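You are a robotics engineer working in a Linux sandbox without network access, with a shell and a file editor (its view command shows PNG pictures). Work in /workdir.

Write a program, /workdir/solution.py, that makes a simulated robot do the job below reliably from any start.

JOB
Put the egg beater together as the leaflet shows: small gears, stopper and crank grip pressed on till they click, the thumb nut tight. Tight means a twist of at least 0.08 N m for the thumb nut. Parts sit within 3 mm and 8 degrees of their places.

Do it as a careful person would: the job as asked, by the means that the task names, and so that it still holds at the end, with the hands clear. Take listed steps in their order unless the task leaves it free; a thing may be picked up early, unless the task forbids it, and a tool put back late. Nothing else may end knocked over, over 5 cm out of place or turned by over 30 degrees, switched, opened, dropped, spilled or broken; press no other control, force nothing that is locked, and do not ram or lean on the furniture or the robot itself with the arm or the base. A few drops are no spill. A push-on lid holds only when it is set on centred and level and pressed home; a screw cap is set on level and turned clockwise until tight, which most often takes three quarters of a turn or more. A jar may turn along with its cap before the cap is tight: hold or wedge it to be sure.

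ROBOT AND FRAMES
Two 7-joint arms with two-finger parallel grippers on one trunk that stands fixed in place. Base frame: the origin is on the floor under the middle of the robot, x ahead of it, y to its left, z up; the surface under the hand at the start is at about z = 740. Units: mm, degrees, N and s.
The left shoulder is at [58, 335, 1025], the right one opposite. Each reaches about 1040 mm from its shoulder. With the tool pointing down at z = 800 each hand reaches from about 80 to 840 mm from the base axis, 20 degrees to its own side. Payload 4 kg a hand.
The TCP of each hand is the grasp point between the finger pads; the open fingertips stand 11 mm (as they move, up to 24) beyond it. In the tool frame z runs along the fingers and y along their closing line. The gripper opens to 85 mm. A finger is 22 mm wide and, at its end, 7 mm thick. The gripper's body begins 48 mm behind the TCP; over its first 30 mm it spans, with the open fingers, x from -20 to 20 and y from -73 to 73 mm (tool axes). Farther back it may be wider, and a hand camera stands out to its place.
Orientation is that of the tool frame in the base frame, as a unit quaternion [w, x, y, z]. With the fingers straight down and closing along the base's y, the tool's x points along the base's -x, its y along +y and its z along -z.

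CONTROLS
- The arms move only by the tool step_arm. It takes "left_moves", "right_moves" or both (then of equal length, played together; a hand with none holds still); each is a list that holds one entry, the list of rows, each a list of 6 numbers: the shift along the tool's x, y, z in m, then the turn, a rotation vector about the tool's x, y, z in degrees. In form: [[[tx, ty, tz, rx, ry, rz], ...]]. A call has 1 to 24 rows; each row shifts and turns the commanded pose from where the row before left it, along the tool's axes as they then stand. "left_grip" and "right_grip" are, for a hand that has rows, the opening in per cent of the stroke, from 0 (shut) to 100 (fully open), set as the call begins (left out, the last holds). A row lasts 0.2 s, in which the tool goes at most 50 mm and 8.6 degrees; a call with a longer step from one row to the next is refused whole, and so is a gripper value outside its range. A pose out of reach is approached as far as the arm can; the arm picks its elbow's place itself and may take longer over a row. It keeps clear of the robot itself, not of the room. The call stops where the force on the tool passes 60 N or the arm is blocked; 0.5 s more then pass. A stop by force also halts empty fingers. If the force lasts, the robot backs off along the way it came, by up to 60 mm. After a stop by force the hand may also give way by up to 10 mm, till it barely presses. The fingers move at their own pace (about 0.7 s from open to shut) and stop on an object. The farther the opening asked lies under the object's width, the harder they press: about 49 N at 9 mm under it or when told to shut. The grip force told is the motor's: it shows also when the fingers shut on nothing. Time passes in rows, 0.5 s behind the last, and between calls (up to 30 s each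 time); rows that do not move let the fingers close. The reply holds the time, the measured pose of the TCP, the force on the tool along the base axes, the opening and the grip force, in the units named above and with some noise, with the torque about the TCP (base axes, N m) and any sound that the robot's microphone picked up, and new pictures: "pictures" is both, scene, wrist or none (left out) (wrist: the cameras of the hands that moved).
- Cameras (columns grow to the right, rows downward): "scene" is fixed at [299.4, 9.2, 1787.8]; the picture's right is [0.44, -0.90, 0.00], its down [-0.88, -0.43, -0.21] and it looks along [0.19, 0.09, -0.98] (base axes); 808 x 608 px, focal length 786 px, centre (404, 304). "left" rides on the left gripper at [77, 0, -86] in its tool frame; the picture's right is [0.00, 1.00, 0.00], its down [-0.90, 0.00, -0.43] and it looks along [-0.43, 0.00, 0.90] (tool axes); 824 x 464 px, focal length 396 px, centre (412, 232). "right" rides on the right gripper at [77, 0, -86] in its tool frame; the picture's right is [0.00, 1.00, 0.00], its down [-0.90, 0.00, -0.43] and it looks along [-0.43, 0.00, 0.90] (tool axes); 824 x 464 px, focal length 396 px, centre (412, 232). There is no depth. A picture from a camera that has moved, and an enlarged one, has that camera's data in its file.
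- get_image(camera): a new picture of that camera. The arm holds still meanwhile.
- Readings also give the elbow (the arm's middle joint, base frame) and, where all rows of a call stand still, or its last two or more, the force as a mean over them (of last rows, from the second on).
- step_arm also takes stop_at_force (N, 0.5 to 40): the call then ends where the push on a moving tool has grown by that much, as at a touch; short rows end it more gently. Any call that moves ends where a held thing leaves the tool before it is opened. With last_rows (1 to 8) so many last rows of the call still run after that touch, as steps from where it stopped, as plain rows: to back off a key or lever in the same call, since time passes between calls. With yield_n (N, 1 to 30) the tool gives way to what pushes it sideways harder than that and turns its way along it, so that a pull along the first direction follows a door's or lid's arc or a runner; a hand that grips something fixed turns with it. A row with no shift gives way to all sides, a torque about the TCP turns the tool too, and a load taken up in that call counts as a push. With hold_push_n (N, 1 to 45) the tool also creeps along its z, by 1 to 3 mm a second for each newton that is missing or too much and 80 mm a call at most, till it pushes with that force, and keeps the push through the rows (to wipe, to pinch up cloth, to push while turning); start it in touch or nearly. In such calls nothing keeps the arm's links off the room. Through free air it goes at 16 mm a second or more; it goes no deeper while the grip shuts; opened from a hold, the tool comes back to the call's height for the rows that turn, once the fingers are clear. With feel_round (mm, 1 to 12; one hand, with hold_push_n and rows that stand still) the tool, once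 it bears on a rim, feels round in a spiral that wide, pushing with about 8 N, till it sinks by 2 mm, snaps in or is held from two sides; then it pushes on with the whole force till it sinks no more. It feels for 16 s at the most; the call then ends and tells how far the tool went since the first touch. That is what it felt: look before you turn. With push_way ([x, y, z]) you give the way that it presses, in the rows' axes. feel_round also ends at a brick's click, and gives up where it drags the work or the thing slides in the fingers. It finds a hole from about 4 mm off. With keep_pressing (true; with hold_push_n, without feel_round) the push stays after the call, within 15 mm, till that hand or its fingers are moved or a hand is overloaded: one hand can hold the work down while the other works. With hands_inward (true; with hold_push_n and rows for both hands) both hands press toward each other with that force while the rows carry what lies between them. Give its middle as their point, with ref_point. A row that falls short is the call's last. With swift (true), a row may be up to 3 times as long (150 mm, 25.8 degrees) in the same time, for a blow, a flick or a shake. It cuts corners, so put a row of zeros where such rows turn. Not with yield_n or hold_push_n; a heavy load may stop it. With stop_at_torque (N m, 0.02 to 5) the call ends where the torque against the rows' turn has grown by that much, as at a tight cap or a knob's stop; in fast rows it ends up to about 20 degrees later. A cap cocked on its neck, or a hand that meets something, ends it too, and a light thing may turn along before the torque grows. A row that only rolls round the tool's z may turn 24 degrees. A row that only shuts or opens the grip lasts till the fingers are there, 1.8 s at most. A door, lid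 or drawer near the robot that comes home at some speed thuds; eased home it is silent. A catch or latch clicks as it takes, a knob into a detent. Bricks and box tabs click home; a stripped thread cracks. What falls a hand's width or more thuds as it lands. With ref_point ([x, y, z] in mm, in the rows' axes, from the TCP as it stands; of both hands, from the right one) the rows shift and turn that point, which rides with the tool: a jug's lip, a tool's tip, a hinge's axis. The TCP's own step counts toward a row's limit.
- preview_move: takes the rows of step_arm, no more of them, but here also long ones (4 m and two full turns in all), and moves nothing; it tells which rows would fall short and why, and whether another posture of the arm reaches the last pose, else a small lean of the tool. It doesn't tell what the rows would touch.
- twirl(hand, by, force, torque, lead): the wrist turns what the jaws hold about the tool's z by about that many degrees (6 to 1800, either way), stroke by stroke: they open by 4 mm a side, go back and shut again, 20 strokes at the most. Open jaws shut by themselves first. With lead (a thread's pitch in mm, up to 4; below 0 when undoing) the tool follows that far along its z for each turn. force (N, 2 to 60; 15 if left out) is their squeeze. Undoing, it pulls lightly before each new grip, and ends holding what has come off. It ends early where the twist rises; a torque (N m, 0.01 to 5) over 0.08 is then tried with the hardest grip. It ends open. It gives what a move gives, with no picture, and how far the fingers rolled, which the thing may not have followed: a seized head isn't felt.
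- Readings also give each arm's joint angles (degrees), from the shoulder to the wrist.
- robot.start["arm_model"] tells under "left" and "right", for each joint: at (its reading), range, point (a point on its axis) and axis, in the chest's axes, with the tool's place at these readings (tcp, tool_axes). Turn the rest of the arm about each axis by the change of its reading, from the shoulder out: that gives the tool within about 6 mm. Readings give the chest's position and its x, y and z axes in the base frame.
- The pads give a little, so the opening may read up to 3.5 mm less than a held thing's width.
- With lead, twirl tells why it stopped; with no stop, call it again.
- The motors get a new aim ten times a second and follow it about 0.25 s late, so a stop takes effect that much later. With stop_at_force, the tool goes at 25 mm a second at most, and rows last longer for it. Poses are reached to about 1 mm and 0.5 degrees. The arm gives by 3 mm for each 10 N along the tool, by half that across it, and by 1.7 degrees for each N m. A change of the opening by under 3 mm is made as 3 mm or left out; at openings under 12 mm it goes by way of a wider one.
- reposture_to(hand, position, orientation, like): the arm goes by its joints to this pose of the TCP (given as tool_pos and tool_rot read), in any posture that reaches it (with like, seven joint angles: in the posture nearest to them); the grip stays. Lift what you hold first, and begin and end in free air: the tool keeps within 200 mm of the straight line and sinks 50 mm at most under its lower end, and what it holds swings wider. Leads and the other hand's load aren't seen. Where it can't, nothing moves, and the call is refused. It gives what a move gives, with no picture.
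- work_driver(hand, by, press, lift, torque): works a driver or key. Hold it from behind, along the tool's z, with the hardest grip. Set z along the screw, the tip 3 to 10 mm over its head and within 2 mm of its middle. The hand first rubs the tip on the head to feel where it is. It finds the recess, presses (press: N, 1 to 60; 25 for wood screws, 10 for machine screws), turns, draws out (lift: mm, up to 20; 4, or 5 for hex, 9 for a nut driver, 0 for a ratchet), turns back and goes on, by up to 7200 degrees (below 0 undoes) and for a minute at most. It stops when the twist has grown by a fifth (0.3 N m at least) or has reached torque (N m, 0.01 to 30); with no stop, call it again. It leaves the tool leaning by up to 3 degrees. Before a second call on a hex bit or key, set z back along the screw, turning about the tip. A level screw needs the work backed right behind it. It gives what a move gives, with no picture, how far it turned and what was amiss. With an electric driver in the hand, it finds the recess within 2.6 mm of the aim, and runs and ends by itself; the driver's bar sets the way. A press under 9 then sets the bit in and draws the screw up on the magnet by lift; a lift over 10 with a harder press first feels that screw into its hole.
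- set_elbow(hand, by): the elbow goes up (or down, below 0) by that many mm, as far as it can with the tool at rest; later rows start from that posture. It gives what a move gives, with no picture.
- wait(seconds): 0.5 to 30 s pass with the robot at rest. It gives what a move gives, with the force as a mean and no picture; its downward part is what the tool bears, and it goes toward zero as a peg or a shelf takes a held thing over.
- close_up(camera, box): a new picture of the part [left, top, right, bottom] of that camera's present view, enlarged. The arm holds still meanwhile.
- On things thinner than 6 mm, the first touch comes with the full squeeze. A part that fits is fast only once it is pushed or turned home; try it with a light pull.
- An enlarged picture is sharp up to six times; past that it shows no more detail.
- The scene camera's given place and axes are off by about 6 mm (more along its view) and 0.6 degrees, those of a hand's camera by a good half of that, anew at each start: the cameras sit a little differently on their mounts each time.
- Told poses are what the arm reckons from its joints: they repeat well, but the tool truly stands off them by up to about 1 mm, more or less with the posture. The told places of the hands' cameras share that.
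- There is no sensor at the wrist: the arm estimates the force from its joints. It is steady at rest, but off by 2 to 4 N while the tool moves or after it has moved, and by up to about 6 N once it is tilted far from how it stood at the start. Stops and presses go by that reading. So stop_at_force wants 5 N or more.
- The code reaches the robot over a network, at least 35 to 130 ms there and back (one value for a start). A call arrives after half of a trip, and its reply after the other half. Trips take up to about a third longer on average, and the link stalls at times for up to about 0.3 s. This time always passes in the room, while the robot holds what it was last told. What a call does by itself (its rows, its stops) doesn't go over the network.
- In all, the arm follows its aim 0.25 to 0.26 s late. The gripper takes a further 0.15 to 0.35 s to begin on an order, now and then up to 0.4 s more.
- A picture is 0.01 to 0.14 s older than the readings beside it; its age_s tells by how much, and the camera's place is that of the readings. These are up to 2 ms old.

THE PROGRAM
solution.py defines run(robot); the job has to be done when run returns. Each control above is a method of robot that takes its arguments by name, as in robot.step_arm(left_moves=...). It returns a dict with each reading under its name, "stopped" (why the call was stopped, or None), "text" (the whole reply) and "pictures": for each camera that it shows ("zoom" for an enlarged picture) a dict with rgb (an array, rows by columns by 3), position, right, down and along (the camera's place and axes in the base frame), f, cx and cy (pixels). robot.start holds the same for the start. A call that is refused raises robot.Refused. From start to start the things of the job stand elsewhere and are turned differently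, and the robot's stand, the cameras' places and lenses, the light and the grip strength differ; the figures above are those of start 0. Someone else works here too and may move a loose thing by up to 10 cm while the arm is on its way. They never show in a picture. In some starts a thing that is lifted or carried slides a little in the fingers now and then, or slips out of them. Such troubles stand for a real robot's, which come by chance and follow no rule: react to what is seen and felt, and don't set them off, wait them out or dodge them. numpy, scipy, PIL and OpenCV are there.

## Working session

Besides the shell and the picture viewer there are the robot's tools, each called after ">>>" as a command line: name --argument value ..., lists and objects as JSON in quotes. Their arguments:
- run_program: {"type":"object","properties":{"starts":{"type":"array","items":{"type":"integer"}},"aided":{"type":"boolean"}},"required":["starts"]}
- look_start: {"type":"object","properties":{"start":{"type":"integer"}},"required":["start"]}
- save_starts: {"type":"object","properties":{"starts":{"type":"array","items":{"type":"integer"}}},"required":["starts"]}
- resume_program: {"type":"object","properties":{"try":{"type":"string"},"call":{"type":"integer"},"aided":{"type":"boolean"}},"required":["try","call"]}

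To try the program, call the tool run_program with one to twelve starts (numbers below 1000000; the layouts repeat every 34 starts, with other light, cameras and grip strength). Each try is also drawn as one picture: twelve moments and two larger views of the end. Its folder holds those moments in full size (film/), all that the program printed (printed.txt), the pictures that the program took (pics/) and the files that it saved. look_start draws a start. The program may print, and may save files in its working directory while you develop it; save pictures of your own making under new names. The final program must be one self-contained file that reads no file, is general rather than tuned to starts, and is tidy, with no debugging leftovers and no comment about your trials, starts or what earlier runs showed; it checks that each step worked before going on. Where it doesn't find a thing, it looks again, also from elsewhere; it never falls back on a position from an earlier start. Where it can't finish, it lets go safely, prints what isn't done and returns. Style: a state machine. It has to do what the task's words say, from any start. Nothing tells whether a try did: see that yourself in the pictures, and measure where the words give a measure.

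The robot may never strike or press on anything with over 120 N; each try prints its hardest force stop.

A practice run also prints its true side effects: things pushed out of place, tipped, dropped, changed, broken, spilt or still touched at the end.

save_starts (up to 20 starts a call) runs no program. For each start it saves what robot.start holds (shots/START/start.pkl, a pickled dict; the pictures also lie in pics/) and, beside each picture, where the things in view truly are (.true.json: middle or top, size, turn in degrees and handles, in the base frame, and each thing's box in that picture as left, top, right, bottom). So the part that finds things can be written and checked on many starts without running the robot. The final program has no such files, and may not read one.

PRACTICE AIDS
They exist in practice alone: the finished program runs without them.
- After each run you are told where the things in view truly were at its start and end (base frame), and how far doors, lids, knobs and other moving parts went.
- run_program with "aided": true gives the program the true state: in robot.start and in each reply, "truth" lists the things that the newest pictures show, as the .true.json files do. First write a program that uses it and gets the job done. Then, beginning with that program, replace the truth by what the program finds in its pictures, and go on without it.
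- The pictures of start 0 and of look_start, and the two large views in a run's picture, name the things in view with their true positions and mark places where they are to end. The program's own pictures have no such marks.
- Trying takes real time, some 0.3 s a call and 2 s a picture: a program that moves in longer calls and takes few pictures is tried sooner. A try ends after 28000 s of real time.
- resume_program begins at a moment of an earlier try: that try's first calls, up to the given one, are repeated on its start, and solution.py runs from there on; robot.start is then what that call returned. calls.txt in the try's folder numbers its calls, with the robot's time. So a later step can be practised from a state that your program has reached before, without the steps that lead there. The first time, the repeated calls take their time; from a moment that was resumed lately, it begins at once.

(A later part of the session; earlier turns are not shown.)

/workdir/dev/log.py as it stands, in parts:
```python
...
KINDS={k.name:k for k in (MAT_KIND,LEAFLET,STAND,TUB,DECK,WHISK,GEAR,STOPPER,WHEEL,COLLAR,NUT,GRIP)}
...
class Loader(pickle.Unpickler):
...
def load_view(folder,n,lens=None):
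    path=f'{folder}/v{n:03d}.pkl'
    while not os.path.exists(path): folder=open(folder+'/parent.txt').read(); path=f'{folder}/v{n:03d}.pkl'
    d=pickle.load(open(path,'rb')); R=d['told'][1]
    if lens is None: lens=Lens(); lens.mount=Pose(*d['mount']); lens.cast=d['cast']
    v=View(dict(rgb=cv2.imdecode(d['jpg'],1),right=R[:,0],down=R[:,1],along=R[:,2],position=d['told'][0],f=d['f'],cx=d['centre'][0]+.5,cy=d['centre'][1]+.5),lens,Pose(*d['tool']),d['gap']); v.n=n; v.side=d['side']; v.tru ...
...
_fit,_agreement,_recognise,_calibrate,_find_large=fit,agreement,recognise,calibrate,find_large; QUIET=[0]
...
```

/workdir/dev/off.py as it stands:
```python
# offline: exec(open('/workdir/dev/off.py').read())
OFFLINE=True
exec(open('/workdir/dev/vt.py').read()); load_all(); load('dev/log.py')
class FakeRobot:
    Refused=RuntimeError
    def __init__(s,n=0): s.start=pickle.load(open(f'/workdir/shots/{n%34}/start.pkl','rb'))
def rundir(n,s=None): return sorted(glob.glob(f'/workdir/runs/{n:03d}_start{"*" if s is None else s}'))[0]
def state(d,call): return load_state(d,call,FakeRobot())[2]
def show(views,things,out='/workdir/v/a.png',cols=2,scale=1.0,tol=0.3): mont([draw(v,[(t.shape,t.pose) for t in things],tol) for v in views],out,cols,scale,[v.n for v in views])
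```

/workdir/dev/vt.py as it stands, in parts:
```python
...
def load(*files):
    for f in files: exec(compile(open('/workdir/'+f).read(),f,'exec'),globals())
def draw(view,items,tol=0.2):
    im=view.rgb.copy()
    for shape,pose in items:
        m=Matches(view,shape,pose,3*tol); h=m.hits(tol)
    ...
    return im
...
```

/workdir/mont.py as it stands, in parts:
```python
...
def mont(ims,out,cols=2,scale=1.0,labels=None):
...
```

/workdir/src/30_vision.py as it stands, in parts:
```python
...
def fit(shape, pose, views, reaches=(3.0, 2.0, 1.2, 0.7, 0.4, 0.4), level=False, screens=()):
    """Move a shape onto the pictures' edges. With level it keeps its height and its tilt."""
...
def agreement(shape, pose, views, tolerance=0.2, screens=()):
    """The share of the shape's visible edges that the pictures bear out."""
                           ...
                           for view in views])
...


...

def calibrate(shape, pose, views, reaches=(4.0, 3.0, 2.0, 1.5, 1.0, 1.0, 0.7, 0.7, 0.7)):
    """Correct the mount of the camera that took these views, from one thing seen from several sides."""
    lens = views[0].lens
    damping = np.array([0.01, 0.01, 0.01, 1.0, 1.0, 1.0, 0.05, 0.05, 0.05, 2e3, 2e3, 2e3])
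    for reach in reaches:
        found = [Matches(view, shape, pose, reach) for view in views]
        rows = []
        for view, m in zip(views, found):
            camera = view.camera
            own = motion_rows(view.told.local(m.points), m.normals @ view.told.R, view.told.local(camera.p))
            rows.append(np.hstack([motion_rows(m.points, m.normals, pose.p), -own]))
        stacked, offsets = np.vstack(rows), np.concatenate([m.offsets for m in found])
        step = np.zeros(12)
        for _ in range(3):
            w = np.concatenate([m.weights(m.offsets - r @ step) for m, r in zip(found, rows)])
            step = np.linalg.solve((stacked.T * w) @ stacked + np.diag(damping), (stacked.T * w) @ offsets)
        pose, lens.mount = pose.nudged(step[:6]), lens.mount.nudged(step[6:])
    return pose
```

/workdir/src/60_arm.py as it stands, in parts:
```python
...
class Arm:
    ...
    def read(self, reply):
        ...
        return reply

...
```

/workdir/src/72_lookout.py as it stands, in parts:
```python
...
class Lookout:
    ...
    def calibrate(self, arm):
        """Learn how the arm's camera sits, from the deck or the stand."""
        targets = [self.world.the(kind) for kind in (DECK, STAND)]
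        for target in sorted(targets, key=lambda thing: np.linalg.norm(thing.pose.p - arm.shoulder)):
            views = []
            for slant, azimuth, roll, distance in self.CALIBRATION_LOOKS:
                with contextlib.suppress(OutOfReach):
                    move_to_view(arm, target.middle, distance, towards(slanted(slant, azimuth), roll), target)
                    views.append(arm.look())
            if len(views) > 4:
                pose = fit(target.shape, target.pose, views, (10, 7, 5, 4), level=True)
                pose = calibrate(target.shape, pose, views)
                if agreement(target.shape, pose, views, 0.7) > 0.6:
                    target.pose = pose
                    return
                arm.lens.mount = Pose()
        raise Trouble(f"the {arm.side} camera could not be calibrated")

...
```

```bash
cd /workdir && python3 - <<'E'
p='src/30_vision.py'; s=open(p).read()
s=s.replace("def calibrate(shape, pose, views, reaches=(4.0, 3.0, 2.0, 1.5, 1.0, 1.0, 0.7, 0.7, 0.7)):","def calibrate(shape, pose, views):")
s=s.replace("""2e3, 2e3, 2e3])
    for reach in reaches:""","""2e3, 2e3, 2e3])
    for reach in np.geomspace(16.0, 0.7, 16):""")
open(p,'w').write(s)
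p='src/72_lookout.py'; s=open(p).read()
s=s.replace("""                pose = fit(target.shape, target.pose, views, (10, 7, 5, 4), level=True)
                pose = calibrate(target.shape, pose, views)
""","""                pose = calibrate(target.shape, target.pose, views)
""")
open(p,'w').write(s)
E
cat >> dev/off.py <<'E'
def cases(kinds=None,runs=(14,)):
    for d in sorted(sum([glob.glob(f'/workdir/runs/{r:03d}_*') for r in runs],[])):
        if not os.path.exists(d+'/parts.pkl'): continue
        l=Loader(open(d+'/stock.pkl','rb')); l.robot=FakeRobot(); l.folder=d; job=l.load()[2]
        for name,t,ns in pickle.load(open(d+'/parts.pkl','rb')):
            if kinds is None or KINDS[name] in kinds: yield d,job,KINDS[name],t,[load_view(d,n) for n in ns]
E
cat > /tmp/r1.py <<'E'
exec(open('/workdir/dev/off.py').read())
rng=np.random.default_rng(0); ims=[];lab=[]
ks=[KINDS[a] for a in sys.argv[2:]]
for d,job,kind,t,V in cases(ks):
    t0=time.time(); m,th=_recognise(kind,np.array(t['centre'])+rng.normal(size=3)*1.5,8.0,V,job.world)
    if th is None: print(d[-7:],kind.name,'NONE',t['centre']); continue
    print(d[-7:],kind.name,f"{m:.2f} err",th.middle-t['centre'],f"tilt {th.pose.tilt:.0f}/{t['tilt']}",[round(agreement(kind.shape,th.pose,[v],.25),2) for v in V],f'{time.time()-t0:.1f}s',flush=True)
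    if m<.7: ims+=[draw(v,[(kind.shape,th.pose)],.25) for v in V]; lab+=[f'{d[-7:]} {m:.2f}']*len(V)
if ims: mont(ims[:16],sys.argv[1],4,0.5,lab)
E
python3 /tmp/r1.py v/a.png whisk 'crank wheel' > /tmp/o1 & python3 /tmp/r1.py v/b.png 'small gear' stopper collar 'thumb nut' 'crank grip' > /tmp/o2; wait; cat /tmp/o1; sort -k2,2 -s /tmp/o2
```

```text
   fit whisk v[36, 37]  [549.86 159.48 773.79] t79.2@129 y30.6 d[ 2.07 -1.93 -4.02] a4.2 ok 0.82
   fit whisk v[36, 37]  [549.93 158.66 774.44] t90.8@120 y30.2 d[-0.38 -0.68  2.54] a0.9 ok 0.32
   fit whisk v[36, 37]  [551.35 159.23 773.41] t83.1@133 y36.6 d[-1.33  1.17  1.92] a7.1 ok 0.31
   fit whisk v[36, 37]  [548.24 158.6  774.78] t78.5@114 y19.4 d[ 0.03 -1.21 -2.83] a3.6 ok 0.25
   fit whisk v[36, 37]  [549.76 161.67 775.03] t74.0@143 y31.9 d[ 1.35 -0.07 -2.85] a2.1 ok 0.22
   fit whisk v[36, 37]  [550.31 159.84 773.06] t101.0@114 y29.0 d[-0.28  0.04  1.34] a4.1 ok 0.26
start10 whisk 0.77 err [0.18 0.01 2.47] tilt 79/79 [0.75, 0.79] 0.6s
   fit crank wheel v[39, 38]  [454.04 125.7  749.63] t0.2@93 y-8.2 d[-1.02 -0.51  1.63] a1.8 ok 0.80
   fit crank wheel v[39, 38]  [453.64 124.86 752.27] t6.1@83 y-9.1 d[ 1.56  0.89 -5.52] a12.0 ok 0.38
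   fit crank wheel v[39, 38]  [453.93 125.74 749.55] t0.4@23 y5.7 d[-1.13 -0.4   1.55] a4.3 ok 0.62
   fit crank wheel v[39, 38]  [450.1  125.11 756.08] t10.4@23 y-8.7 d[ 1.85  1.11 -1.66] a8.0 ok 0.27
   fit crank wheel v[39, 38]  [449.89 128.39 755.12] t15.5@-46 y-7.1 d[ 1.52  0.04 -2.56] a5.7 ok 0.22
   fit crank wheel v[39, 38]  [456.62 127.55 757.42] t17.0@-163 y8.0 d[-0.54 -1.53 -0.26] a4.2 ok 0.25
start10 crank wheel 0.80 err [-0.77 -0.72  2.06] tilt 0/0 [0.82, 0.78] 1.5s
   fit whisk v[46, 47]  [ 517.3  -226.45  806.18] t25.5@87 y-0.6 d[-0.66  0.39  1.54] a4.8 ok 0.83
   fit whisk v[46, 47]  [ 516.56 -226.09  806.68] t22.1@80 y-1.1 d[ 0.98 -0.84 -2.73] a7.8 ok 0.55
   fit whisk v[46, 47]  [ 515.76 -226.3   806.36] t25.4@72 y-0.3 d[-0.81  2.07  1.67] a7.4 ok 0.49
   fit whisk v[46, 47]  [ 517.49 -226.08  806.03] t23.9@88 y-0.4 d[-2.85 -3.21  4.62] a8.9 ok 0.71
   fit whisk v[46, 47]  [ 518.28 -225.43  807.93] t14.6@129 y0.2 d[ 0.73  0.42 -1.5 ] a5.5 ok 0.35
   fit whisk v[46, 47]  [ 519.87 -223.8   800.89] t26.2@91 y0.2 d[-0.46 -1.72  4.25] a3.8 ok 0.38
start10 whisk 0.79 err [ 0.71 -1.32  0.41] tilt 25/25 [0.73, 0.83] 0.8s
   fit crank wheel v[23, 24]  [468.76 405.37 749.68] t15.5@84 y-9.2 d[-2.22  0.51 -0.1 ] a3.2 ok 0.35
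   fit crank wheel v[23, 24]  [469.   409.5  749.05] t0.9@2 y-5.3 d[-1.99 -0.58  1.05] a4.8 ok 0.67
   fit crank wheel v[23, 24]  [465.76 407.06 749.65] t14.9@38 y-10.8 d[ 1.59 -0.81 -0.08] a3.8 ok 0.35
   fit crank wheel v[23, 24]  [469.45 411.67 748.48] t14.6@-87 y-1.4 d[-1.27 -0.47 -1.12] a3.8 ok 0.31
   fit crank wheel v[23, 24]  [464.61 411.89 749.82] t17.9@-25 y1.7 d[ 0.63 -0.33  0.05] a1.4 ok 0.31
   fit crank wheel v[23, 24]  [469.08 409.76 749.46] t0.0@-175 y9.0 d[ 1.08 -0.26  1.46] a1.0 ok 0.68
start15 crank wheel 0.68 err [-0.78  4.49  1.9 ] tilt 0/0 [0.65, 0.72] 1.8s
   fit whisk v[34, 33]  [522.     4.81 771.61] t90.4@90 y0.0 d[ 0.74 -1.24  0.12] a0.4 ok 0.39
   fit whisk v[34, 33]  [522.78   3.02 775.22] t74.5@83 y-4.6 d[-1.51  0.34 -2.63] a1.3 ok 0.39
   fit whisk v[34, 33]  [521.64   6.11 770.57] t103.7@96 y8.2 d[ 1.03  1.05 -1.48] a2.0 ok 0.32
   fit whisk v[34, 33]  [519.86   5.15 773.85] t89.2@77 y-12.9 d[-0.23 -0.12  1.95] a2.1 ok 0.25
   fit whisk v[34, 33]  [521.05   0.46 776.08] t77.4@97 y5.7 d[ 0.43  0.15 -1.77] a2.4 ok 0.28
   fit whisk v[34, 33]  [520.25   7.34 774.44] t101.7@81 y-10.6 d[ 0.71 -0.09  2.39] a3.5 ok 0.24
start15 whisk 0.38 err [ 0.23 -0.    2.08] tilt 75/79 [0.35, 0.41] 0.5s
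   fit whisk v[35, 36]  [ 495.02 -104.8   772.7 ] t87.0@178 y-0.8 d[-0.25  0.26  1.21] a3.8 ok 0.38
   fit whisk v[35, 36]  [ 497.37 -105.19  774.21] t79.2@175 y16.2 d[-1.11  0.74 -3.53] a4.4 ok 0.49
   fit whisk v[35, 36]  [ 493.4  -106.32  773.01] t90.5@165 y77.3 d[-0.29 -0.08  1.11] a0.6 ok 0.27
   fit whisk v[35, 36]  [ 496.67 -105.94  770.64] t105.4@176 y161.7 d[-1.82 -0.02 -1.26] a0.5 ok 0.27
   fit whisk v[35, 36]  [ 496.38 -105.37  776.73] t75.5@162 y36.3 d[-0.96 -0.62 -0.98] a1.7 ok 0.23
   fit whisk v[35, 36]  [ 499.4 -106.4  771.3] t103.2@159 y102.3 d[-0.32  0.73 -0.55] a2.2 ok 0.27
start15 whisk 0.47 err [2.87 1.73 2.91] tilt 79/79 [0.28, 0.67] 0.5s
   fit crank wheel v[25, 26]  [452.53  86.27 748.98] t0.3@110 y33.0 d[ 1.94 -0.63  0.98] a3.1 ok 0.80
   fit crank wheel v[25, 26]  [452.53  86.27 748.98] t0.3@111 y33.0 d[-2.83  2.12 -0.79] a18.0 ok 0.80
   fit crank wheel v[25, 26]  [450.83  86.74 748.64] t5.5@-7 y36.1 d[ 2.64 -3.05 -1.04] a13.8 ok 0.40
   fit crank wheel v[25, 26]  [452.54  86.27 749.01] t0.3@101 y33.1 d[-1.04  4.02 -0.76] a18.0 ok 0.81
   fit crank wheel v[25, 26]  [451.55  89.92 749.44] t10.4@-77 y29.8 d[ 0.95 -2.48 -0.33] a8.3 ok 0.28
   fit crank wheel v[25, 26]  [449.02  83.69 749.76] t14.5@37 y39.6 d[ 0.36  1.39 -0.02] a4.1 ok 0.30
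start16 crank wheel 0.82 err [-0.92 -1.18  1.4 ] tilt 0/0 [0.86, 0.77] 1.6s
   fit whisk v[32, 31]  [ 725.57 -178.08  773.4 ] t82.7@134 y36.5 d[0.16 0.66 1.91] a7.4 ok 0.52
   fit whisk v[32, 31]  [ 725.   -177.98  775.58] t74.4@130 y27.5 d[-0.27 -0.22 -2.22] a1.0 ok 0.36
   fit whisk v[32, 31]  [ 725.29 -174.5   775.02] t73.9@142 y31.1 d[-0.61  0.56 -2.85] a2.9 ok 0.28
   fit whisk v[32, 31]  [ 725.26 -179.5   771.99] t88.3@122 y30.5 d[-0.16  0.34  0.09] a2.3 ok 0.30
   fit whisk v[32, 31]  [ 725.17 -179.21  774.08] t98.2@128 y45.2 d[-0.11  0.94  2.09] a6.8 ok 0.29
   fit whisk v[32, 31]  [ 750.81 -205.82  764.73] t167.1@-97 y-0.3 d[-0.36 -0.12  0.51] a2.6 ok 0.27
start16 whisk 0.44 err [-0.67 -0.57  3.47] tilt 83/79 [0.59, 0.31] 0.5s
start16 whisk NONE [829.0, -327.0, 776.0]
   fit crank wheel v[26, 25]  [367.51 277.7  748.66] t0.2@-140 y-75.9 d[-2.08 -1.7   0.66] a4.1 ok 0.84
   fit crank wheel v[26, 25]  [366.37 278.8  750.25] t5.5@-21 y-77.0 d[ 0.7  -2.86 -7.48] a12.9 ok 0.44
   fit crank wheel v[26, 25]  [367.5  277.69 748.64] t0.3@-167 y-62.1 d[0.6  0.36 0.64] a2.1 ok 0.68
   fit crank wheel v[26, 25]  [368.66 279.32 756.04] t15.1@-77 y-79.3 d[-0.93 -1.34 -1.75] a4.6 ok 0.27
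   fit crank wheel v[26, 25]  [364.97 277.92 755.7 ] t13.3@26 y-71.3 d[-0.14  1.92 -2.09] a5.0 ok 0.24
   fit crank wheel v[26, 25]  [369.94 282.14 757.34] t17.5@-138 y-70.6 d[-0.99  1.06 -0.45] a4.1 ok 0.24
start17 crank wheel 0.85 err [0.68 0.81 1.05] tilt 0/0 [0.81, 0.89] 1.4s
   fit whisk v[32, 31]  [682.37 -20.91 764.81] t88.3@-44 y44.7 d[-1.13  0.66  1.32] a2.3 ok 0.42
   fit whisk v[32, 31]  [684.15 -23.09 764.65] t106.2@-41 y65.2 d[ 0.68 -0.24  0.86] a2.2 ok 0.44
   fit whisk v[32, 31]  [681.14 -21.61 764.18] t91.5@-32 y60.9 d[-1.27 -0.04  0.28] a2.4 ok 0.34
   fit whisk v[32, 31]  [682.74 -21.85 766.15] t81.5@-40 y40.7 d[-0.73  1.   -3.51] a7.1 ok 0.51
   fit whisk v[32, 31]  [681.9  -19.44 770.98] t102.3@-43 y59.7 d[ 0.81 -1.33 -0.81] a2.7 ok 0.41
   fit whisk v[32, 31]  [679.97 -19.03 768.  ] t88.3@-41 y47.1 d[ 1.22  0.18 -3.49] a4.1 ok 0.54
start17 whisk 0.49 err [-1.31  1.13  4.32] tilt 88/88 [0.34, 0.64] 0.6s
   fit whisk v[36, 35]  [ 630.34 -235.41  776.42] t70.1@160 y26.5 d[-0.54  0.2  -1.28] a4.9 ok 0.68
   fit whisk v[36, 35]  [ 628.84 -234.42  776.61] t60.4@167 y11.9 d[ 1.2  -0.55 -4.11] a0.4 ok 0.43
   fit whisk v[36, 35]  [ 631.94 -230.81  778.18] t74.9@175 y10.7 d[-0.09  1.22  0.43] a1.3 ok 0.39
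   fit whisk v[36, 35]  [ 632.91 -239.44  770.17] t73.5@159 y31.0 d[-0.34  0.93  0.46] a1.9 ok 0.48
   fit whisk v[36, 35]  [ 635.51 -239.35  765.52] t85.1@164 y56.5 d[-1.21  0.13  1.62] a5.0 ok 0.35
   fit whisk v[36, 35]  [ 632.76 -237.07  771.86] t93.1@150 y65.3 d[ 0.86 -0.77 -0.04] a3.2 ok 0.29
start17 whisk 0.67 err [-0.34 -1.82  0.6 ] tilt 70/69 [0.46, 0.35] 0.8s
   fit crank wheel v[24, 23]  [465.22 184.11 748.95] t0.2@92 y-46.5 d[-1.63 -2.98  0.95] a3.5 ok 0.87
   fit crank wheel v[24, 23]  [465.91 186.66 754.21] t15.6@-79 y-48.3 d[-0.95  1.1  -3.52] a3.9 ok 0.27
   fit crank wheel v[24, 23]  [463.39 186.54 758.74] t20.4@-36 y-49.4 d[0.24 0.29 1.06] a3.5 ok 0.28
   fit crank wheel v[24, 23]  [461.95 182.4  755.2 ] t16.4@27 y-50.7 d[-0.64  0.76 -2.59] a1.9 ok 0.29
   fit crank wheel v[24, 23]  [466.68 184.12 754.68] t12.7@-149 y-49.0 d[-1.72  0.38 -3.11] a5.5 ok 0.26
   fit crank wheel v[24, 23]  [465.22 184.12 748.93] t0.2@69 y-32.6 d[ 2.24 -1.32  0.93] a2.6 ok 0.66
start25 crank wheel 0.88 err [-1.82  0.57  1.42] tilt 0/0 [0.88, 0.87] 1.9s
   fit whisk v[35, 36]  [ 545.67 -254.31  772.24] t90.4@15 y-76.6 d[-0.41  0.25  0.34] a0.4 ok 0.34
   fit whisk v[35, 36]  [ 546.52 -251.92  776.13] t80.6@14 y-49.6 d[-0.65 -1.22 -1.58] a7.6 ok 0.44
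   fit whisk v[35, 36]  [ 545.26 -255.02  770.56] t89.6@2 y-0.0 d[ 0.77  0.74 -0.93] a2.4 ok 0.26
   fit whisk v[35, 36]  [ 545.1  -252.92  776.73] t77.4@6 y-13.6 d[-0.93  1.33 -1.02] a3.3 ok 0.25
   fit whisk v[35, 36]  [ 545.65 -253.58  773.06] t104.2@5 y-160.4 d[-0.38  0.67  1.16] a1.2 ok 0.24
   fit whisk v[35, 36]  [ 546.33 -258.6   773.55] t88.6@28 y-59.6 d[ 0.17 -0.08  1.65] a2.4 ok 0.23
start25 whisk 0.40 err [0.54 3.47 5.37] tilt 81/79 [0.51, 0.3] 0.8s
   fit whisk v[39, 40]  [ 512.36 -477.44  763.11] t87.4@-132 y-39.7 d[-0.4   0.02 -0.38] a3.8 ok 0.39
   fit whisk v[39, 40]  [ 510.45 -475.86  763.13] t87.3@-122 y-30.8 d[ 0.06  0.52 -0.77] a3.5 ok 0.35
   fit whisk v[39, 40]  [ 512.06 -477.43  764.54] t102.1@-136 y-59.1 d[-0.73 -1.07  0.75] a3.0 ok 0.34
   fit whisk v[39, 40]  [ 510.44 -482.08  772.35] t87.9@-133 y-40.9 d[0.06 0.14 0.86] a2.9 ok 0.29
   fit whisk v[39, 40]  [ 510.54 -480.88  767.13] t76.8@-137 y-33.2 d[ 0.13  0.23 -2.53] a1.8 ok 0.27
   fit whisk v[39, 40]  [ 512.18 -474.79  763.34] t103.5@-123 y-40.9 d[-0.54  0.65 -0.73] a2.2 ok 0.22
start25 whisk 0.33 err [ 0.82 -0.45 -0.93] tilt 87/88 [0.3, 0.38] 0.6s
   fit crank wheel v[24, 23]  [424.02 125.6  749.14] t0.2@-156 y-146.0 d[-1.53 -0.27  1.14] a4.0 ok 0.86
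   fit crank wheel v[24, 23]  [426.8  125.42 749.45] t8.6@177 y-149.2 d[-2.77  1.87 -0.32] a11.0 ok 0.37
   fit crank wheel v[24, 23]  [424.03 125.61 749.14] t0.2@-153 y-146.0 d[ 1.46 -4.91 -0.63] a18.3 ok 0.86
   fit crank wheel v[24, 23]  [427.5  128.08 749.79] t16.1@-145 y-141.2 d[0.02 0.59 0.  ] a2.8 ok 0.35
   fit crank wheel v[24, 23]  [424.01 125.6  749.14] t0.2@-165 y-146.0 d[ 0.2   2.87 -0.59] a19.0 ok 0.86
   fit crank wheel v[24, 23]  [423.89 125.52 748.97] t0.3@-76 y-146.1 d[ 3.1  -0.12 -0.8 ] a18.3 ok 0.85
start26 crank wheel 0.87 err [1.57 0.87 1.49] tilt 0/0 [0.86, 0.87] 1.6s
   fit whisk v[35, 36]  [ 689.53 -260.82  771.58] t79.6@3 y-16.9 d[-1.34 -0.93 -6.16] a4.7 ok 0.80
   fit whisk v[35, 36]  [ 688.87 -260.79  772.14] t86.1@1 y1.0 d[-0.45  0.61  0.65] a4.1 ok 0.42
   fit whisk v[35, 36]  [ 687.76 -260.35  772.25] t107.8@-12 y133.8 d[-0.32  0.82  0.16] a2.8 ok 0.29
   fit whisk v[35, 36]  [ 654.26 -264.42  766.93] t133.7@-155 y-117.9 d[ 0.12 -0.52 -0.48] a1.6 ok 0.28
   fit whisk v[35, 36]  [ 693.89 -259.07  778.07] t75.1@-13 y26.9 d[-1.32 -0.27  0.19] a0.8 ok 0.23
   fit whisk v[35, 36]  [ 671.57 -273.51  789.44] t59.6@-106 y-7.3 d[ 1.62 -0.2   0.8 ] a1.2 ok 0.25
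start26 whisk 0.78 err [ 0.94 -0.99  0.42] tilt 80/79 [0.77, 0.75] 0.8s
   fit whisk v[38, 37]  [ 499.3  -340.77  772.7 ] t79.1@-45 y33.7 d[-1.5   1.16 -4.96] a4.5 ok 0.42
   fit whisk v[38, 37]  [ 499.58 -339.6   772.14] t81.8@-46 y36.0 d[ 1.13 -1.33  0.65] a8.3 ok 0.50
   fit whisk v[38, 37]  [ 500.83 -339.5   772.98] t78.1@-55 y28.1 d[-0.03  1.49 -4.89] a5.1 ok 0.36
   fit whisk v[38, 37]  [ 499.61 -337.7   772.55] t84.7@-56 y31.3 d[ 1.17 -0.52  0.65] a6.8 ok 0.31
   fit whisk v[38, 37]  [ 475.7  -312.76  764.25] t138.6@122 y56.6 d[-0.31  0.17 -3.29] a3.6 ok 0.28
   fit whisk v[38, 37]  [ 475.14 -312.81  763.57] t135.7@141 y95.9 d[-1.2   1.77 -3.96] a1.6 ok 0.31
start26 whisk 0.44 err [-0.27 -1.26  1.85] tilt 82/79 [0.36, 0.53] 0.5s
   fit crank wheel v[24, 23]  [350.36 214.12 748.36] t0.3@98 y166.5 d[ 0.21 -1.45  0.36] a3.5 ok 0.87
   fit crank wheel v[24, 23]  [353.41 215.05 755.75] t16.8@-145 y161.2 d[ 0.13  0.13 -1.98] a3.0 ok 0.24
   fit crank wheel v[24, 23]  [352.7  210.38 753.54] t9.2@100 y168.4 d[-0.43  2.71 -4.25] a9.3 ok 0.32
   fit crank wheel v[24, 23]  [352.72 211.59 753.77] t13.8@158 y161.5 d[-0.32  1.05 -4.02] a4.8 ok 0.25
   fit crank wheel v[24, 23]  [351.52 217.94 755.24] t16.8@-104 y168.3 d[ 1.37  0.12 -2.54] a4.4 ok 0.21
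   fit crank wheel v[24, 23]  [350.3  214.11 748.41] t0.3@61 y138.9 d[0.97 0.72 0.41] a1.2 ok 0.65
start31 crank wheel 0.87 err [1.46 0.24 0.75] tilt 0/0 [0.89, 0.85] 1.4s
   fit whisk v[36, 35]  [525.61 -77.7  808.02] t3.5@-152 y-0.0 d[ 0.94 -0.3  -1.98] a3.5 ok 0.86
   fit whisk v[36, 35]  [525.97 -77.27 808.42] t8.1@-139 y0.0 d[-0.67  0.73 -1.01] a7.2 ok 0.53
   fit whisk v[36, 35]  [525.61 -77.7  808.01] t3.5@-151 y0.5 d[-1.03  1.48 -1.43] a13.5 ok 0.85
   fit whisk v[36, 35]  [524.5  -79.89 807.51] t10.8@78 y-0.6 d[-0.16  1.06 -1.9 ] a5.0 ok 0.34
   fit whisk v[36, 35]  [525.63 -77.67 807.97] t3.8@-147 y-0.4 d[-1.41  0.93 -1.44] a13.3 ok 0.87
   fit whisk v[36, 35]  [525.21 -78.01 808.23] t4.8@26 y-0.1 d[ 0.13  1.17 -1.2 ] a10.2 ok 0.38
start31 whisk 0.84 err [ 0.83  0.98 -0.95] tilt 3/4 [0.8, 0.79] 0.8s
   fit whisk v[37, 38]  [ 556.19 -177.52  770.36] t74.3@101 y8.5 d[-0.13 -0.15  0.51] a3.0 ok 0.84
   fit whisk v[37, 38]  [ 555.42 -176.56  763.74] t83.6@102 y10.0 d[-0.35  0.6  -0.16] a7.1 ok 0.39
   fit whisk v[37, 38]  [ 558.91 -177.11  770.45] t75.2@112 y15.5 d[ 1.29 -0.48  0.83] a1.7 ok 0.36
   fit whisk v[37, 38]  [ 560.7  -175.81  778.76] t75.5@102 y9.4 d[-0.37 -0.81  0.91] a3.7 ok 0.47
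   fit whisk v[37, 38]  [ 557.34 -181.96  771.46] t88.0@103 y12.7 d[-0.8  -0.05 -0.44] a2.6 ok 0.36
   fit whisk v[37, 38]  [ 557.37 -181.54  772.18] t90.0@90 y0.2 d[ 0.4  -0.41  0.69] a0.2 ok 0.32
start31 whisk 0.80 err [ 0.35  0.73 -0.88] tilt 74/74 [0.85, 0.76] 0.9s
   fit crank wheel v[26, 25]  [316.79 219.41 747.09] t16.7@179 y-97.8 d[-1.39 -2.45 -2.64] a9.7 ok 0.84
   fit crank wheel v[26, 25]  [314.43 219.27 746.11] t6.8@162 y-98.2 d[ 0.18 -0.32 -1.89] a7.0 ok 0.36
   fit crank wheel v[26, 25]  [316.85 219.18 747.02] t17.1@175 y-98.2 d[-2.05  2.27 -2.65] a7.5 ok 0.65
   fit crank wheel v[26, 25]  [313.5  223.26 747.22] t14.5@-98 y-98.9 d[-0.76 -0.58 -2.57] a4.4 ok 0.29
   fit crank wheel v[26, 25]  [307.61 222.97 748.03] t14.4@-45 y-98.9 d[ 0.48  0.99 -1.64] a6.0 ok 0.23
   fit crank wheel v[26, 25]  [313.   212.89 748.12] t16.8@96 y-88.3 d[-1.21  1.94 -1.48] a2.6 ok 0.24
_start5 crank wheel 0.85 err [0.71 0.28 1.18] tilt 17/17 [0.85, 0.85] 1.5s
   fit whisk v[37, 38]  [ 484.75 -178.11  773.82] t86.7@-179 y0.1 d[-0.25  0.66  2.33] a3.3 ok 0.30
   fit whisk v[37, 38]  [ 483.44 -175.02  777.15] t78.6@178 y15.1 d[-0.02 -0.14 -0.6 ] a4.2 ok 0.33
   fit whisk v[37, 38]  [ 485.39 -176.46  774.68] t77.5@-170 y-33.0 d[-0.86 -0.3  -3.2 ] a3.2 ok 0.32
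   fit whisk v[37, 38]  [ 484.26 -176.44  774.45] t91.2@-164 y-78.9 d[0.85 1.15 2.55] a1.3 ok 0.26
   fit whisk v[37, 38]  [ 484.51 -177.64  772.75] t102.8@-170 y-125.8 d[0.64 0.9  0.66] a2.7 ok 0.31
   fit whisk v[37, 38]  [ 490.7  -173.86  773.95] t104.0@176 y160.3 d[0.12 1.02 2.05] a1.1 ok 0.33
_start5 whisk 0.29 err [-0.48  3.34  2.71] tilt 78/79 [0.32, 0.27] 0.8s
   fit whisk v[39, 40]  [ 605.1  -240.94  806.06] t24.2@117 y1.7 d[-0.59  0.4   1.37] a6.0 ok 0.89
< truncated lines 157-344 >
... err [-1.    1.33  0.3 ] tilt 0/0 [0.96, 0.97] 0.9s
   fit small gear v[25, 26]  [646.68 -17.41 747.65] t0.1@35 y-3.6 d[-0.05 -0.46 -0.35] a3.6 ok 1.00
   fit small gear v[25, 26]  [645.61 -19.67 750.67] t14.3@65 y-4.9 d[-1.11  0.35 -2.07] a8.5 ok 0.55
   fit small gear v[25, 26]  [650.65 -14.9  751.67] t21.4@-155 y-3.1 d[ 1.12 -0.07 -1.15] a3.9 ok 0.40
   fit small gear v[25, 26]  [645.9  -18.94 753.74] t17.0@63 y-3.6 d[ 0.84 -1.03  0.91] a10.5 ok 0.41
   fit small gear v[25, 26]  [649.15 -15.82 756.09] t36.9@-150 y-6.9 d[ 0.43  0.46 -1.09] a1.3 ok 0.31
   fit small gear v[25, 26]  [649.05 -18.69 750.75] t13.3@135 y-0.4 d[-0.49 -0.78 -2.08] a6.3 ok 0.45
start26 small gear 0.99 err [ 0.69 -0.4  -0.15] tilt 0/0 [1.0, 0.98] 0.6s
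   fit small gear v[32, 31]  [ 712.17 -168.85  747.83] t0.1@-79 y9.0 d[-0.04 -0.45 -0.17] a1.0 ok 0.96
   fit small gear v[32, 31]  [ 719.13 -168.94  749.55] t35.5@178 y13.7 d[-0.18 -0.54  0.35] a1.9 ok 0.41
   fit small gear v[32, 31]  [ 708.65 -162.44  748.47] t30.7@-63 y12.2 d[ 0.57 -0.66 -0.62] a5.6 ok 0.38
   fit small gear v[32, 31]  [ 709.74 -164.98  739.96] t0.4@-48 y9.3 d[-0.16 -0.04 -0.04] a0.8 ok 0.26
   fit small gear v[32, 31]  [ 709.31 -167.08  746.24] t11.4@-21 y12.6 d[ 1.07 -0.79  1.44] a7.2 ok 0.40
   fit small gear v[32, 31]  [ 713.85 -169.01  747.42] t7.9@171 y6.0 d[-2.33  0.34  2.6 ] a12.2 ok 0.50
start26 small gear 0.96 err [ 0.17 -0.86  0.03] tilt 0/0 [0.97, 0.95] 0.8s
   fit small gear v[28, 27]  [519.92  18.85 749.12] t0.3@-172 y-1.5 d[-0.24 -0.19  1.12] a1.5 ok 0.95
   fit small gear v[28, 27]  [520.61  16.87 749.89] t9.7@108 y-1.4 d[ 0.44  0.9  -2.85] a9.5 ok 0.51
   fit small gear v[28, 27]  [519.61  20.55 750.7 ] t9.6@-85 y-0.4 d[ 0.6  -1.57 -2.04] a8.5 ok 0.45
   fit small gear v[28, 27]  [522.2   23.16 752.68] t21.3@-135 y0.1 d[ 0.38  0.85 -0.14] a6.2 ok 0.32
   fit small gear v[28, 27]  [520.73  15.89 752.02] t11.4@133 y22.6 d[-1.1   0.12 -0.78] a8.3 ok 0.35
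   fit small gear v[28, 27]  [516.27  19.87 752.47] t13.5@13 y20.5 d[ 0.08  0.63 -0.36] a6.5 ok 0.34
start31 small gear 0.91 err [-0.12  0.84  1.32] tilt 0/0 [0.97, 0.85] 0.6s
   fit small gear v[29, 30]  [262.28  -6.23 747.25] t0.4@118 y3.4 d[ 0.24 -0.4  -0.75] a3.4 ok 0.99
   fit small gear v[29, 30]  [262.37 -12.57 749.27] t34.6@91 y-1.3 d[0.33 0.37 0.25] a2.4 ok 0.44
   fit small gear v[29, 30]  [262.29  -6.23 747.24] t0.4@122 y3.4 d[-2.57  2.87  2.44] a18.8 ok 0.99
   fit small gear v[29, 30]  [262.26  -9.72 746.14] t14.5@90 y2.5 d[0.22 1.49 1.4 ] a4.4 ok 0.48
   fit small gear v[29, 30]  [262.28  -6.23 747.24] t0.4@119 y3.4 d[ 4.21 -1.36  2.42] a18.7 ok 0.99
   fit small gear v[29, 30]  [262.28  -6.23 747.24] t0.4@122 y3.4 d[ 1.4  -3.47  2.5 ] a18.7 ok 0.99
start31 small gear 0.99 err [ 1.26  0.81 -0.55] tilt 0/0 [0.99, 0.99] 0.8s
   fit small gear v[28, 27]  [621.53 140.66 749.24] t0.2@28 y14.6 d[-0.23  0.07  1.24] a4.6 ok 0.95
   fit small gear v[28, 27]  [620.9  141.79 749.69] t6.0@-64 y16.6 d[ 0.29 -1.88 -3.08] a13.5 ok 0.58
   fit small gear v[28, 27]  [623.74 141.72 751.12] t12.4@-142 y12.4 d[-0.84  0.17 -1.65] a6.5 ok 0.40
   fit small gear v[28, 27]  [621.53 140.66 749.24] t0.2@29 y14.6 d[-1.89  2.18 -3.56] a18.7 ok 0.95
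   fit small gear v[28, 27]  [621.53 140.66 749.24] t0.2@28 y14.6 d[ 3.73 -0.89 -3.56] a18.7 ok 0.95
   fit small gear v[28, 27]  [621.53 140.66 749.24] t0.2@28 y14.6 d[ 0.92  4.3  -3.59] a18.5 ok 0.95
_start5 small gear 0.95 err [ 0.55 -0.33  1.44] tilt 0/0 [0.97, 0.93] 0.6s
   fit small gear v[32, 31]  [572.25 -22.64 747.51] t0.1@77 y20.7 d[-0.01 -0.44 -0.49] a0.7 ok 0.98
   fit small gear v[32, 31]  [569.97 -17.35 760.89] t52.8@-93 y-2.9 d[ 0.03 -0.16  0.48] a3.2 ok 0.35
   fit small gear v[32, 31]  [573.26 -21.01 757.76] t37.8@-122 y14.0 d[0.33 0.35 0.62] a2.3 ok 0.40
   fit small gear v[32, 31]  [574.24 -18.64 752.05] t17.1@-144 y-1.7 d[ 0.33  0.3  -0.78] a2.1 ok 0.51
   fit small gear v[32, 31]  [573.7  -25.27 755.61] t35.9@118 y21.4 d[ 0.78  0.09 -1.58] a0.9 ok 0.49
   fit small gear v[32, 31]  [568.26 -23.86 752.18] t15.9@-23 y1.0 d[-0.02 -0.31 -0.64] a2.8 ok 0.47
_start5 small gear 0.98 err [-0.75 -0.63 -0.29] tilt 0/0 [0.91, 0.97] 0.8s
   fit stopper v[43, 42]  [290.94 -17.14 747.29] t0.1@18 y0.0 d[-0.63  0.21 -0.71] a0.1 ok 0.96
   fit stopper v[43, 42]  [291.99 -15.76 747.39] t9.1@-127 y0.2 d[-1.99  0.2  -2.43] a10.2 ok 0.73
   fit stopper v[43, 42]  [290.58 -17.45 747.43] t3.5@41 y0.2 d[ 3.45  2.3  -2.39] a14.6 ok 0.72
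   fit stopper v[43, 42]  [291.34 -17.22 747.24] t1.9@158 y-0.0 d[-3.66  2.53 -2.58] a16.1 ok 0.85
   fit stopper v[43, 42]  [291.2  -17.71 747.31] t4.4@100 y0.2 d[ 0.64  4.45 -2.48] a13.7 ok 0.72
   fit stopper v[43, 42]  [290.95 -17.14 747.3 ] t0.1@21 y0.2 d[ 3.81 -2.2  -2.52] a17.9 ok 0.96
start10 stopper 0.84 err [-0.04 -1.13 -0.71] tilt 0/0 [0.83, 0.85] 0.6s
   fit stopper v[32, 31]  [445.31  35.79 751.4 ] t38.0@-179 y-0.0 d[0.34 0.46 0.  ] a2.1 ok 0.34
   fit stopper v[32, 31]  [427.66  31.37 760.74] t89.7@24 y-64.8 d[ 0.6  -0.16  0.82] a6.4 ok 0.86
   fit stopper v[32, 31]  [447.33  40.33 760.72] t88.9@-156 y-62.3 d[-0.9   1.21  0.8 ] a6.4 ok 0.60
   fit stopper v[32, 31]  [432.69  31.94 751.21] t36.9@35 y-5.2 d[ 0.64 -0.75 -0.26] a3.2 ok 0.53
   fit stopper v[32, 31]  [442.91  43.32 751.21] t42.8@-125 y-9.0 d[ 1.6   1.38 -0.25] a7.6 ok 0.40
   fit stopper v[32, 31]  [442.69  38.25 749.52] t27.7@-161 y-2.9 d[ 2.64  0.51 -0.3 ] a10.5 ok 0.36
start15 stopper 0.85 err [-1.15  0.08  0.78] tilt 90/90 [0.88, 0.83] 0.4s
   fit stopper v[33, 34]  [ 521.07 -226.38  747.19] t0.4@-165 y0.0 d[ 0.55  0.48 -0.81] a0.4 ok 0.92
   fit stopper v[33, 34]  [ 521.69 -227.75  746.99] t7.3@117 y-0.6 d[-2.25  0.51 -2.83] a12.5 ok 0.71
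   fit stopper v[33, 34]  [ 522.01 -225.73  747.39] t8.4@-147 y-0.3 d[-1.93 -1.26 -2.43] a9.6 ok 0.74
   fit stopper v[33, 34]  [ 520.   -226.99  747.19] t6.4@28 y-0.3 d[ 2.91  1.26 -2.63] a11.6 ok 0.71
   fit stopper v[33, 34]  [ 521.26 -227.08  746.86] t3.0@106 y-0.1 d[ 0.75  3.58 -2.93] a15.2 ok 0.79
   fit stopper v[33, 34]  [ 520.84 -225.99  747.11] t3.7@-66 y0.4 d[ 0.33 -3.93 -2.67] a14.7 ok 0.76
start16 stopper 0.89 err [-1.   -1.4  -0.81] tilt 0/0 [0.93, 0.86] 0.4s
   fit stopper v[37, 38]  [ 422.47 -255.45  747.26] t2.2@-48 y0.0 d[ 0.14  0.62 -0.74] a2.2 ok 0.56
   fit stopper v[37, 38]  [ 423.81 -257.89  747.13] t10.0@112 y0.7 d[ 1.48  0.96 -2.66] a9.5 ok 0.66
   fit stopper v[37, 38]  [ 421.03 -256.6   747.39] t7.9@31 y-0.3 d[ 2.12  0.85 -2.42] a10.1 ok 0.53
   fit stopper v[37, 38]  [ 420.31 -255.52  747.56] t12.2@-17 y0.7 d[ 1.41 -1.86 -2.26] a6.7 ok 0.55
   fit stopper v[37, 38]  [ 427.35 -252.05  750.42] t32.4@-146 y-4.0 d[-0.58  0.35 -1.04] a4.1 ok 0.55
   fit stopper v[37, 38]  [ 425.97 -262.71  750.73] t39.6@118 y5.4 d[ 0.99 -1.05 -0.73] a3.8 ok 0.45
start17 stopper 0.72 err [ 0.23 -1.45 -1.01] tilt 10/0 [0.84, 0.6] 0.4s
   fit stopper v[38, 37]  [ 687.7  -299.67  743.66] t39.7@-12 y0.1 d[-0.93  1.44  0.26] a8.0 ok 0.81
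   fit stopper v[38, 37]  [ 687.74 -299.65  743.67] t39.4@-12 y8.1 d[-1.59 -2.2   0.21] a11.5 ok 0.81
   fit stopper v[38, 37]  [ 689.1  -300.04  741.97] t29.1@-10 y3.2 d[-2.4  -1.34  0.16] a13.5 ok 0.63
   fit stopper v[38, 37]  [ 696.02 -301.24  740.78] t8.3@172 y0.0 d[ 1.09 -0.14  0.78] a8.3 ok 0.42
   fit stopper v[38, 37]  [ 698.58 -301.76  741.96] t23.6@171 y2.3 d[1.24 1.75 0.14] a9.2 ok 0.44
   fit stopper v[38, 37]  [ 692.45 -302.69  741.49] t16.0@20 y-1.3 d[ 0.95  0.81 -0.33] a3.5 ok 0.45
start25 stopper 0.82 err [-0.68  1.17 -0.42] tilt 40/39 [0.83, 0.8] 0.8s
   fit stopper v[39, 40]  [ 378.8  -326.76  739.6 ] t0.1@-7 y0.0 d[-0.33  0.29 -0.4 ] a0.1 ok 0.98
   fit stopper v[39, 40]  [ 379.34 -327.27  739.7 ] t4.6@136 y-0.1 d[-3.21  2.19 -2.12] a13.5 ok 0.77
   fit stopper v[39, 40]  [ 379.52 -325.73  739.73] t7.0@-122 y-0.8 d[ 0.4  -2.47 -2.06] a12.6 ok 0.72
   fit stopper v[39, 40]  [ 378.05 -326.37  739.75] t5.3@-28 y0.1 d[ 2.35 -0.71 -2.07] a12.7 ok 0.74
   fit stopper v[39, 40]  [ 378.95 -327.44  739.66] t4.7@99 y0.1 d[-0.17  3.41 -2.13] a13.4 ok 0.76
   fit stopper v[39, 40]  [ 379.02 -326.64  739.61] t1.4@-146 y-0.2 d[-3.52 -1.99 -2.21] a16.6 ok 0.91
start26 stopper 0.96 err [ 0.81  0.23 -0.4 ] tilt 0/0 [0.99, 0.94] 0.6s
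   fit stopper v[33, 34]  [315.36 -37.92 746.56] t0.5@26 y-0.0 d[ 0.2   0.83 -1.44] a0.5 ok 0.88
   fit stopper v[33, 34]  [315.85 -38.44 746.75] t3.4@134 y-0.3 d[-2.74  1.7  -3.06] a14.7 ok 0.77
   fit stopper v[33, 34]  [315.22 -36.9  747.12] t7.7@-84 y0.2 d[ 0.06 -1.95 -2.67] a10.3 ok 0.73
   fit stopper v[33, 34]  [316.77 -37.77 746.58] t6.3@-176 y-0.4 d[-1.82 -1.43 -3.24] a12.6 ok 0.69
   fit stopper v[33, 34]  [315.15 -38.83 746.84] t5.0@66 y-0.4 d[-0.02  3.71 -2.95] a13.6 ok 0.69
   fit stopper v[33, 34]  [314.21 -31.43 749.9 ] t33.4@-83 y2.3 d[-0.96  0.   -1.5 ] a4.9 ok 0.60
start31 stopper 0.86 err [ 0.43  1.11 -1.44] tilt 0/0 [0.77, 0.96] 0.4s
   fit stopper v[36, 35]  [666.45 -69.93 750.48] t90.3@-1 y179.1 d[ 0.84 -0.49 -1.28] a0.6 ok 0.89
   fit stopper v[36, 35]  [688.44 -70.12 750.43] t89.8@179 y0.7 d[ 0.77  0.34 -1.34] a0.6 ok 0.53
   fit stopper v[36, 35]  [681.94 -67.46 743.26] t33.1@-152 y-4.7 d[-0.3  -0.67 -0.2 ] a3.1 ok 0.33
   fit stopper v[36, 35]  [677.94 -68.27 741.2 ] t18.1@-141 y-0.9 d[-0.09  0.79 -0.61] a2.8 ok 0.34
   fit stopper v[36, 35]  [662.   -72.07 760.01] t87.4@-0 y-0.1 d[0.45 0.42 0.24] a2.6 ok 0.43
   fit stopper v[36, 35]  [670.84 -67.16 742.56] t36.5@-29 y5.8 d[-0.2  -0.36 -0.9 ] a0.6 ok 0.43
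_start5 stopper 0.87 err [-0.55 -0.01 -1.56] tilt 90/90 [0.91, 0.82] 0.7s
   fit thumb nut v[30, 31]  [400.77 284.36 751.11] t1.0@149 y0.0 d[ 1.74 -0.44  3.11] a1.0 ok 0.90
   fit thumb nut v[30, 31]  [401.41 282.56 752.51] t15.2@93 y0.2 d[ 0.06  1.31 -0.05] a2.9 ok 0.48
   fit thumb nut v[30, 31]  [401.   285.66 752.22] t10.2@-77 y0.6 d[-0.35 -1.53 -0.34] a8.4 ok 0.49
   fit thumb nut v[30, 31]  [401.56 283.99 751.  ] t11.6@153 y0.5 d[-1.86  0.38 -1.64] a6.4 ok 0.54
   fit thumb nut v[30, 31]  [402.18 284.79 751.85] t12.3@-168 y-0.8 d[-1.24 -1.21 -0.79] a7.4 ok 0.47
   fit thumb nut v[30, 31]  [399.96 283.6  751.14] t12.4@51 y-0.1 d[ 0.69 -0.01 -1.5 ] a7.8 ok 0.54
start10 thumb nut 0.84 err [ 0.65 -0.57  2.86] tilt 1/0 [0.87, 0.82] 0.4s
   fit thumb nut v[28, 27]  [715.23 174.89 752.82] t10.2@-140 y-0.2 d[-1.74 -0.48  0.18] a8.1 ok 0.53
   fit thumb nut v[28, 27]  [713.94 174.71 751.66] t9.6@-107 y-0.6 d[ 0.22 -1.85 -0.9 ] a9.2 ok 0.52
   fit thumb nut v[28, 27]  [713.66 173.26 749.88] t0.3@-138 y0.0 d[-0.07  0.26  1.88] a0.3 ok 0.86
   fit thumb nut v[28, 27]  [715.3  173.22 751.6 ] t13.9@159 y0.9 d[-0.5   1.41 -1.04] a4.8 ok 0.44
   fit thumb nut v[28, 27]  [714.05 172.   751.15] t12.9@89 y-0.0 d[ 0.32  1.4  -1.41] a5.1 ok 0.47
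   fit thumb nut v[28, 27]  [712.37 174.77 751.95] t14.8@-29 y0.9 d[ 0.71 -0.59 -0.69] a3.3 ok 0.44
start15 thumb nut 0.87 err [-0.37 -0.77  1.63] tilt 0/0 [0.9, 0.84] 0.5s
   fit thumb nut v[37, 38]  [ 557.66 -400.73  747.86] t0.3@121 y0.0 d[ 0.44 -0.38 -0.14] a0.3 ok 0.84
   fit thumb nut v[37, 38]  [ 556.88 -401.83  749.71] t10.8@28 y-0.5 d[ 0.57  2.04 -2.93] a7.2 ok 0.46
   fit thumb nut v[37, 38]  [ 558.61 -400.76  749.1 ] t3.4@-157 y-0.0 d[-3.   -0.45 -3.54] a14.6 ok 0.61
   fit thumb nut v[37, 38]  [ 557.52 -401.29  748.42] t2.2@65 y-0.4 d[-2.03  3.78 -4.14] a16.1 ok 0.78
   fit thumb nut v[37, 38]  [ 557.61 -400.66  761.33] t179.7@-59 y-0.0 d[-0.77  0.85 -2.17] a0.3 ok 0.62
   fit thumb nut v[37, 38]  [ 559.19 -399.54  750.25] t14.1@-96 y-0.4 d[-0.35 -0.42 -2.31] a4.2 ok 0.39
start16 thumb nut 0.86 err [-0.36 -0.69 -0.39] tilt 0/0 [0.84, 0.88] 0.4s
   fit thumb nut v[33, 34]  [ 385.39 -131.54  748.38] t3.0@-23 y0.0 d[0.13 0.28 0.38] a3.0 ok 0.63
   fit thumb nut v[33, 34]  [ 384.23 -134.35  751.77] t12.4@71 y-1.0 d[-1.03  1.04 -0.79] a7.4 ok 0.51
   fit thumb nut v[33, 34]  [ 384.05 -133.53  750.94] t10.6@43 y-0.1 d[ 2.03  0.65 -1.7 ] a8.0 ok 0.55
   fit thumb nut v[33, 34]  [ 387.62 -130.38  751.99] t13.8@-143 y-0.5 d[-0.87  0.25 -0.65] a4.6 ok 0.42
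   fit thumb nut v[33, 34]  [ 386.95 -134.23  751.18] t16.4@139 y0.7 d[-0.38 -0.05 -1.46] a3.6 ok 0.44
   fit thumb nut v[33, 34]  [ 386.07 -128.76  752.55] t14.7@-108 y-1.3 d[ 0.82 -0.48 -0.01] a6.0 ok 0.50
start17 thumb nut 0.58 err [-0.24 -1.7   0.12] tilt 3/0 [0.75, 0.41] 0.4s
   fit thumb nut v[27, 28]  [342.84  -5.9  747.19] t29.4@179 y-0.0 d[-2.06 -0.23 -1.49] a6.6 ok 0.83
   fit thumb nut v[27, 28]  [342.06  -6.14 746.27] t20.0@176 y1.8 d[0.81 1.89 1.63] a8.8 ok 0.44
   fit thumb nut v[27, 28]  [341.92  -5.8  745.86] t19.3@-162 y-1.6 d[ 0.67 -0.17  1.22] a4.0 ok 0.46
   fit thumb nut v[27, 28]  [336.54  -6.09 747.14] t33.7@1 y-0.0 d[-0.41 -0.42 -1.53] a2.4 ok 0.40
   fit thumb nut v[27, 28]  [337.5   -4.22 747.52] t30.2@-27 y4.2 d[-0.06 -0.83 -1.31] a6.1 ok 0.33
   fit thumb nut v[27, 28]  [336.38  -7.93 747.2 ] t39.7@32 y-6.8 d[-1.17 -1.15 -1.62] a3.8 ok 0.34
start25 thumb nut 0.83 err [-0.96  1.16 -0.06] tilt 29/29 [0.88, 0.79] 0.5s
   fit thumb nut v[30, 29]  [468.88 -81.08 748.05] t0.2@83 y-0.0 d[-0.36 -0.2   0.05] a0.2 ok 0.85
   fit thumb nut v[30, 29]  [468.15 -82.13 749.98] t10.8@24 y-0.7 d[ 0.99  2.27 -2.66] a7.3 ok 0.44
   fit thumb nut v[30, 29]  [468.87 -81.04 761.54] t179.9@-100 y-0.0 d[-0.37  1.   -1.96] a0.1 ok 0.66
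   fit thumb nut v[30, 29]  [470.01 -80.81 749.31] t7.0@-140 y0.1 d[-2.47  0.03 -3.33] a11.2 ok 0.47
   fit thumb nut v[30, 29]  [469.91 -79.86 750.5 ] t14.2@-90 y0.0 d[-0.5  -0.22 -2.07] a3.8 ok 0.38
   fit thumb nut v[30, 29]  [468.77 -81.52 748.5 ] t1.7@59 y-0.6 d[-1.64  4.08 -4.07] a16.5 ok 0.78
start26 thumb nut 0.83 err [-0.12 -1.05 -0.2 ] tilt 0/0 [0.85, 0.82] 0.4s
   fit thumb nut v[39, 40]  [ 366.65 -219.25  747.71] t0.5@109 y-0.0 d[-0.69 -0.21 -0.29] a0.5 ok 0.89
   fit thumb nut v[39, 40]  [ 365.7  -221.65  751.19] t11.0@48 y0.1 d[ 1.59  0.91 -1.45] a8.2 ok 0.55
   fit thumb nut v[39, 40]  [ 366.62 -219.13  761.2 ] t179.5@-73 y-0.0 d[-0.73  1.07 -2.3 ] a0.5 ok 0.68
   fit thumb nut v[39, 40]  [ 369.35 -218.62  751.55] t11.2@-143 y-0.3 d[-2.39 -0.78 -1.09] a7.0 ok 0.52
   fit thumb nut v[39, 40]  [ 366.46 -220.96  750.01] t8.3@70 y-0.6 d[-0.88  2.8  -2.55] a10.6 ok 0.45
   fit thumb nut v[39, 40]  [ 367.66 -218.07  750.37] t14.1@-88 y0.1 d[-0.84 -0.26 -2.19] a4.0 ok 0.43
start31 thumb nut 0.89 err [ 0.63  0.82 -0.54] tilt 0/0 [0.91, 0.86] 0.3s
   fit thumb nut v[33, 34]  [449.69 -67.88 748.02] t0.8@-165 y-0.0 d[-0.25 -0.56  0.02] a0.8 ok 0.82
   fit thumb nut v[33, 34]  [448.96 -69.22 750.36] t11.1@100 y0.5 d[ 1.35  1.65 -2.2 ] a7.3 ok 0.49
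   fit thumb nut v[33, 34]  [452.1  -69.37 750.56] t21.0@155 y1.8 d[ 1.25  0.31 -2.08] a3.5 ok 0.44
   fit thumb nut v[33, 34]  [448.27 -68.84 750.14] t10.0@63 y0.3 d[ 2.73 -0.32 -2.5 ] a11.1 ok 0.47
   fit thumb nut v[33, 34]  [450.52 -66.1  750.31] t15.5@-145 y-0.8 d[-0.32  0.02 -2.33] a3.0 ok 0.45
   fit thumb nut v[33, 34]  [449.48 -67.88 761.67] t179.3@-34 y0.0 d[ 0.71 -0.57 -1.83] a0.7 ok 0.68
_start5 thumb nut 0.79 err [-0.42  0.09 -0.23] tilt 1/0 [0.92, 0.67] 0.3s
```

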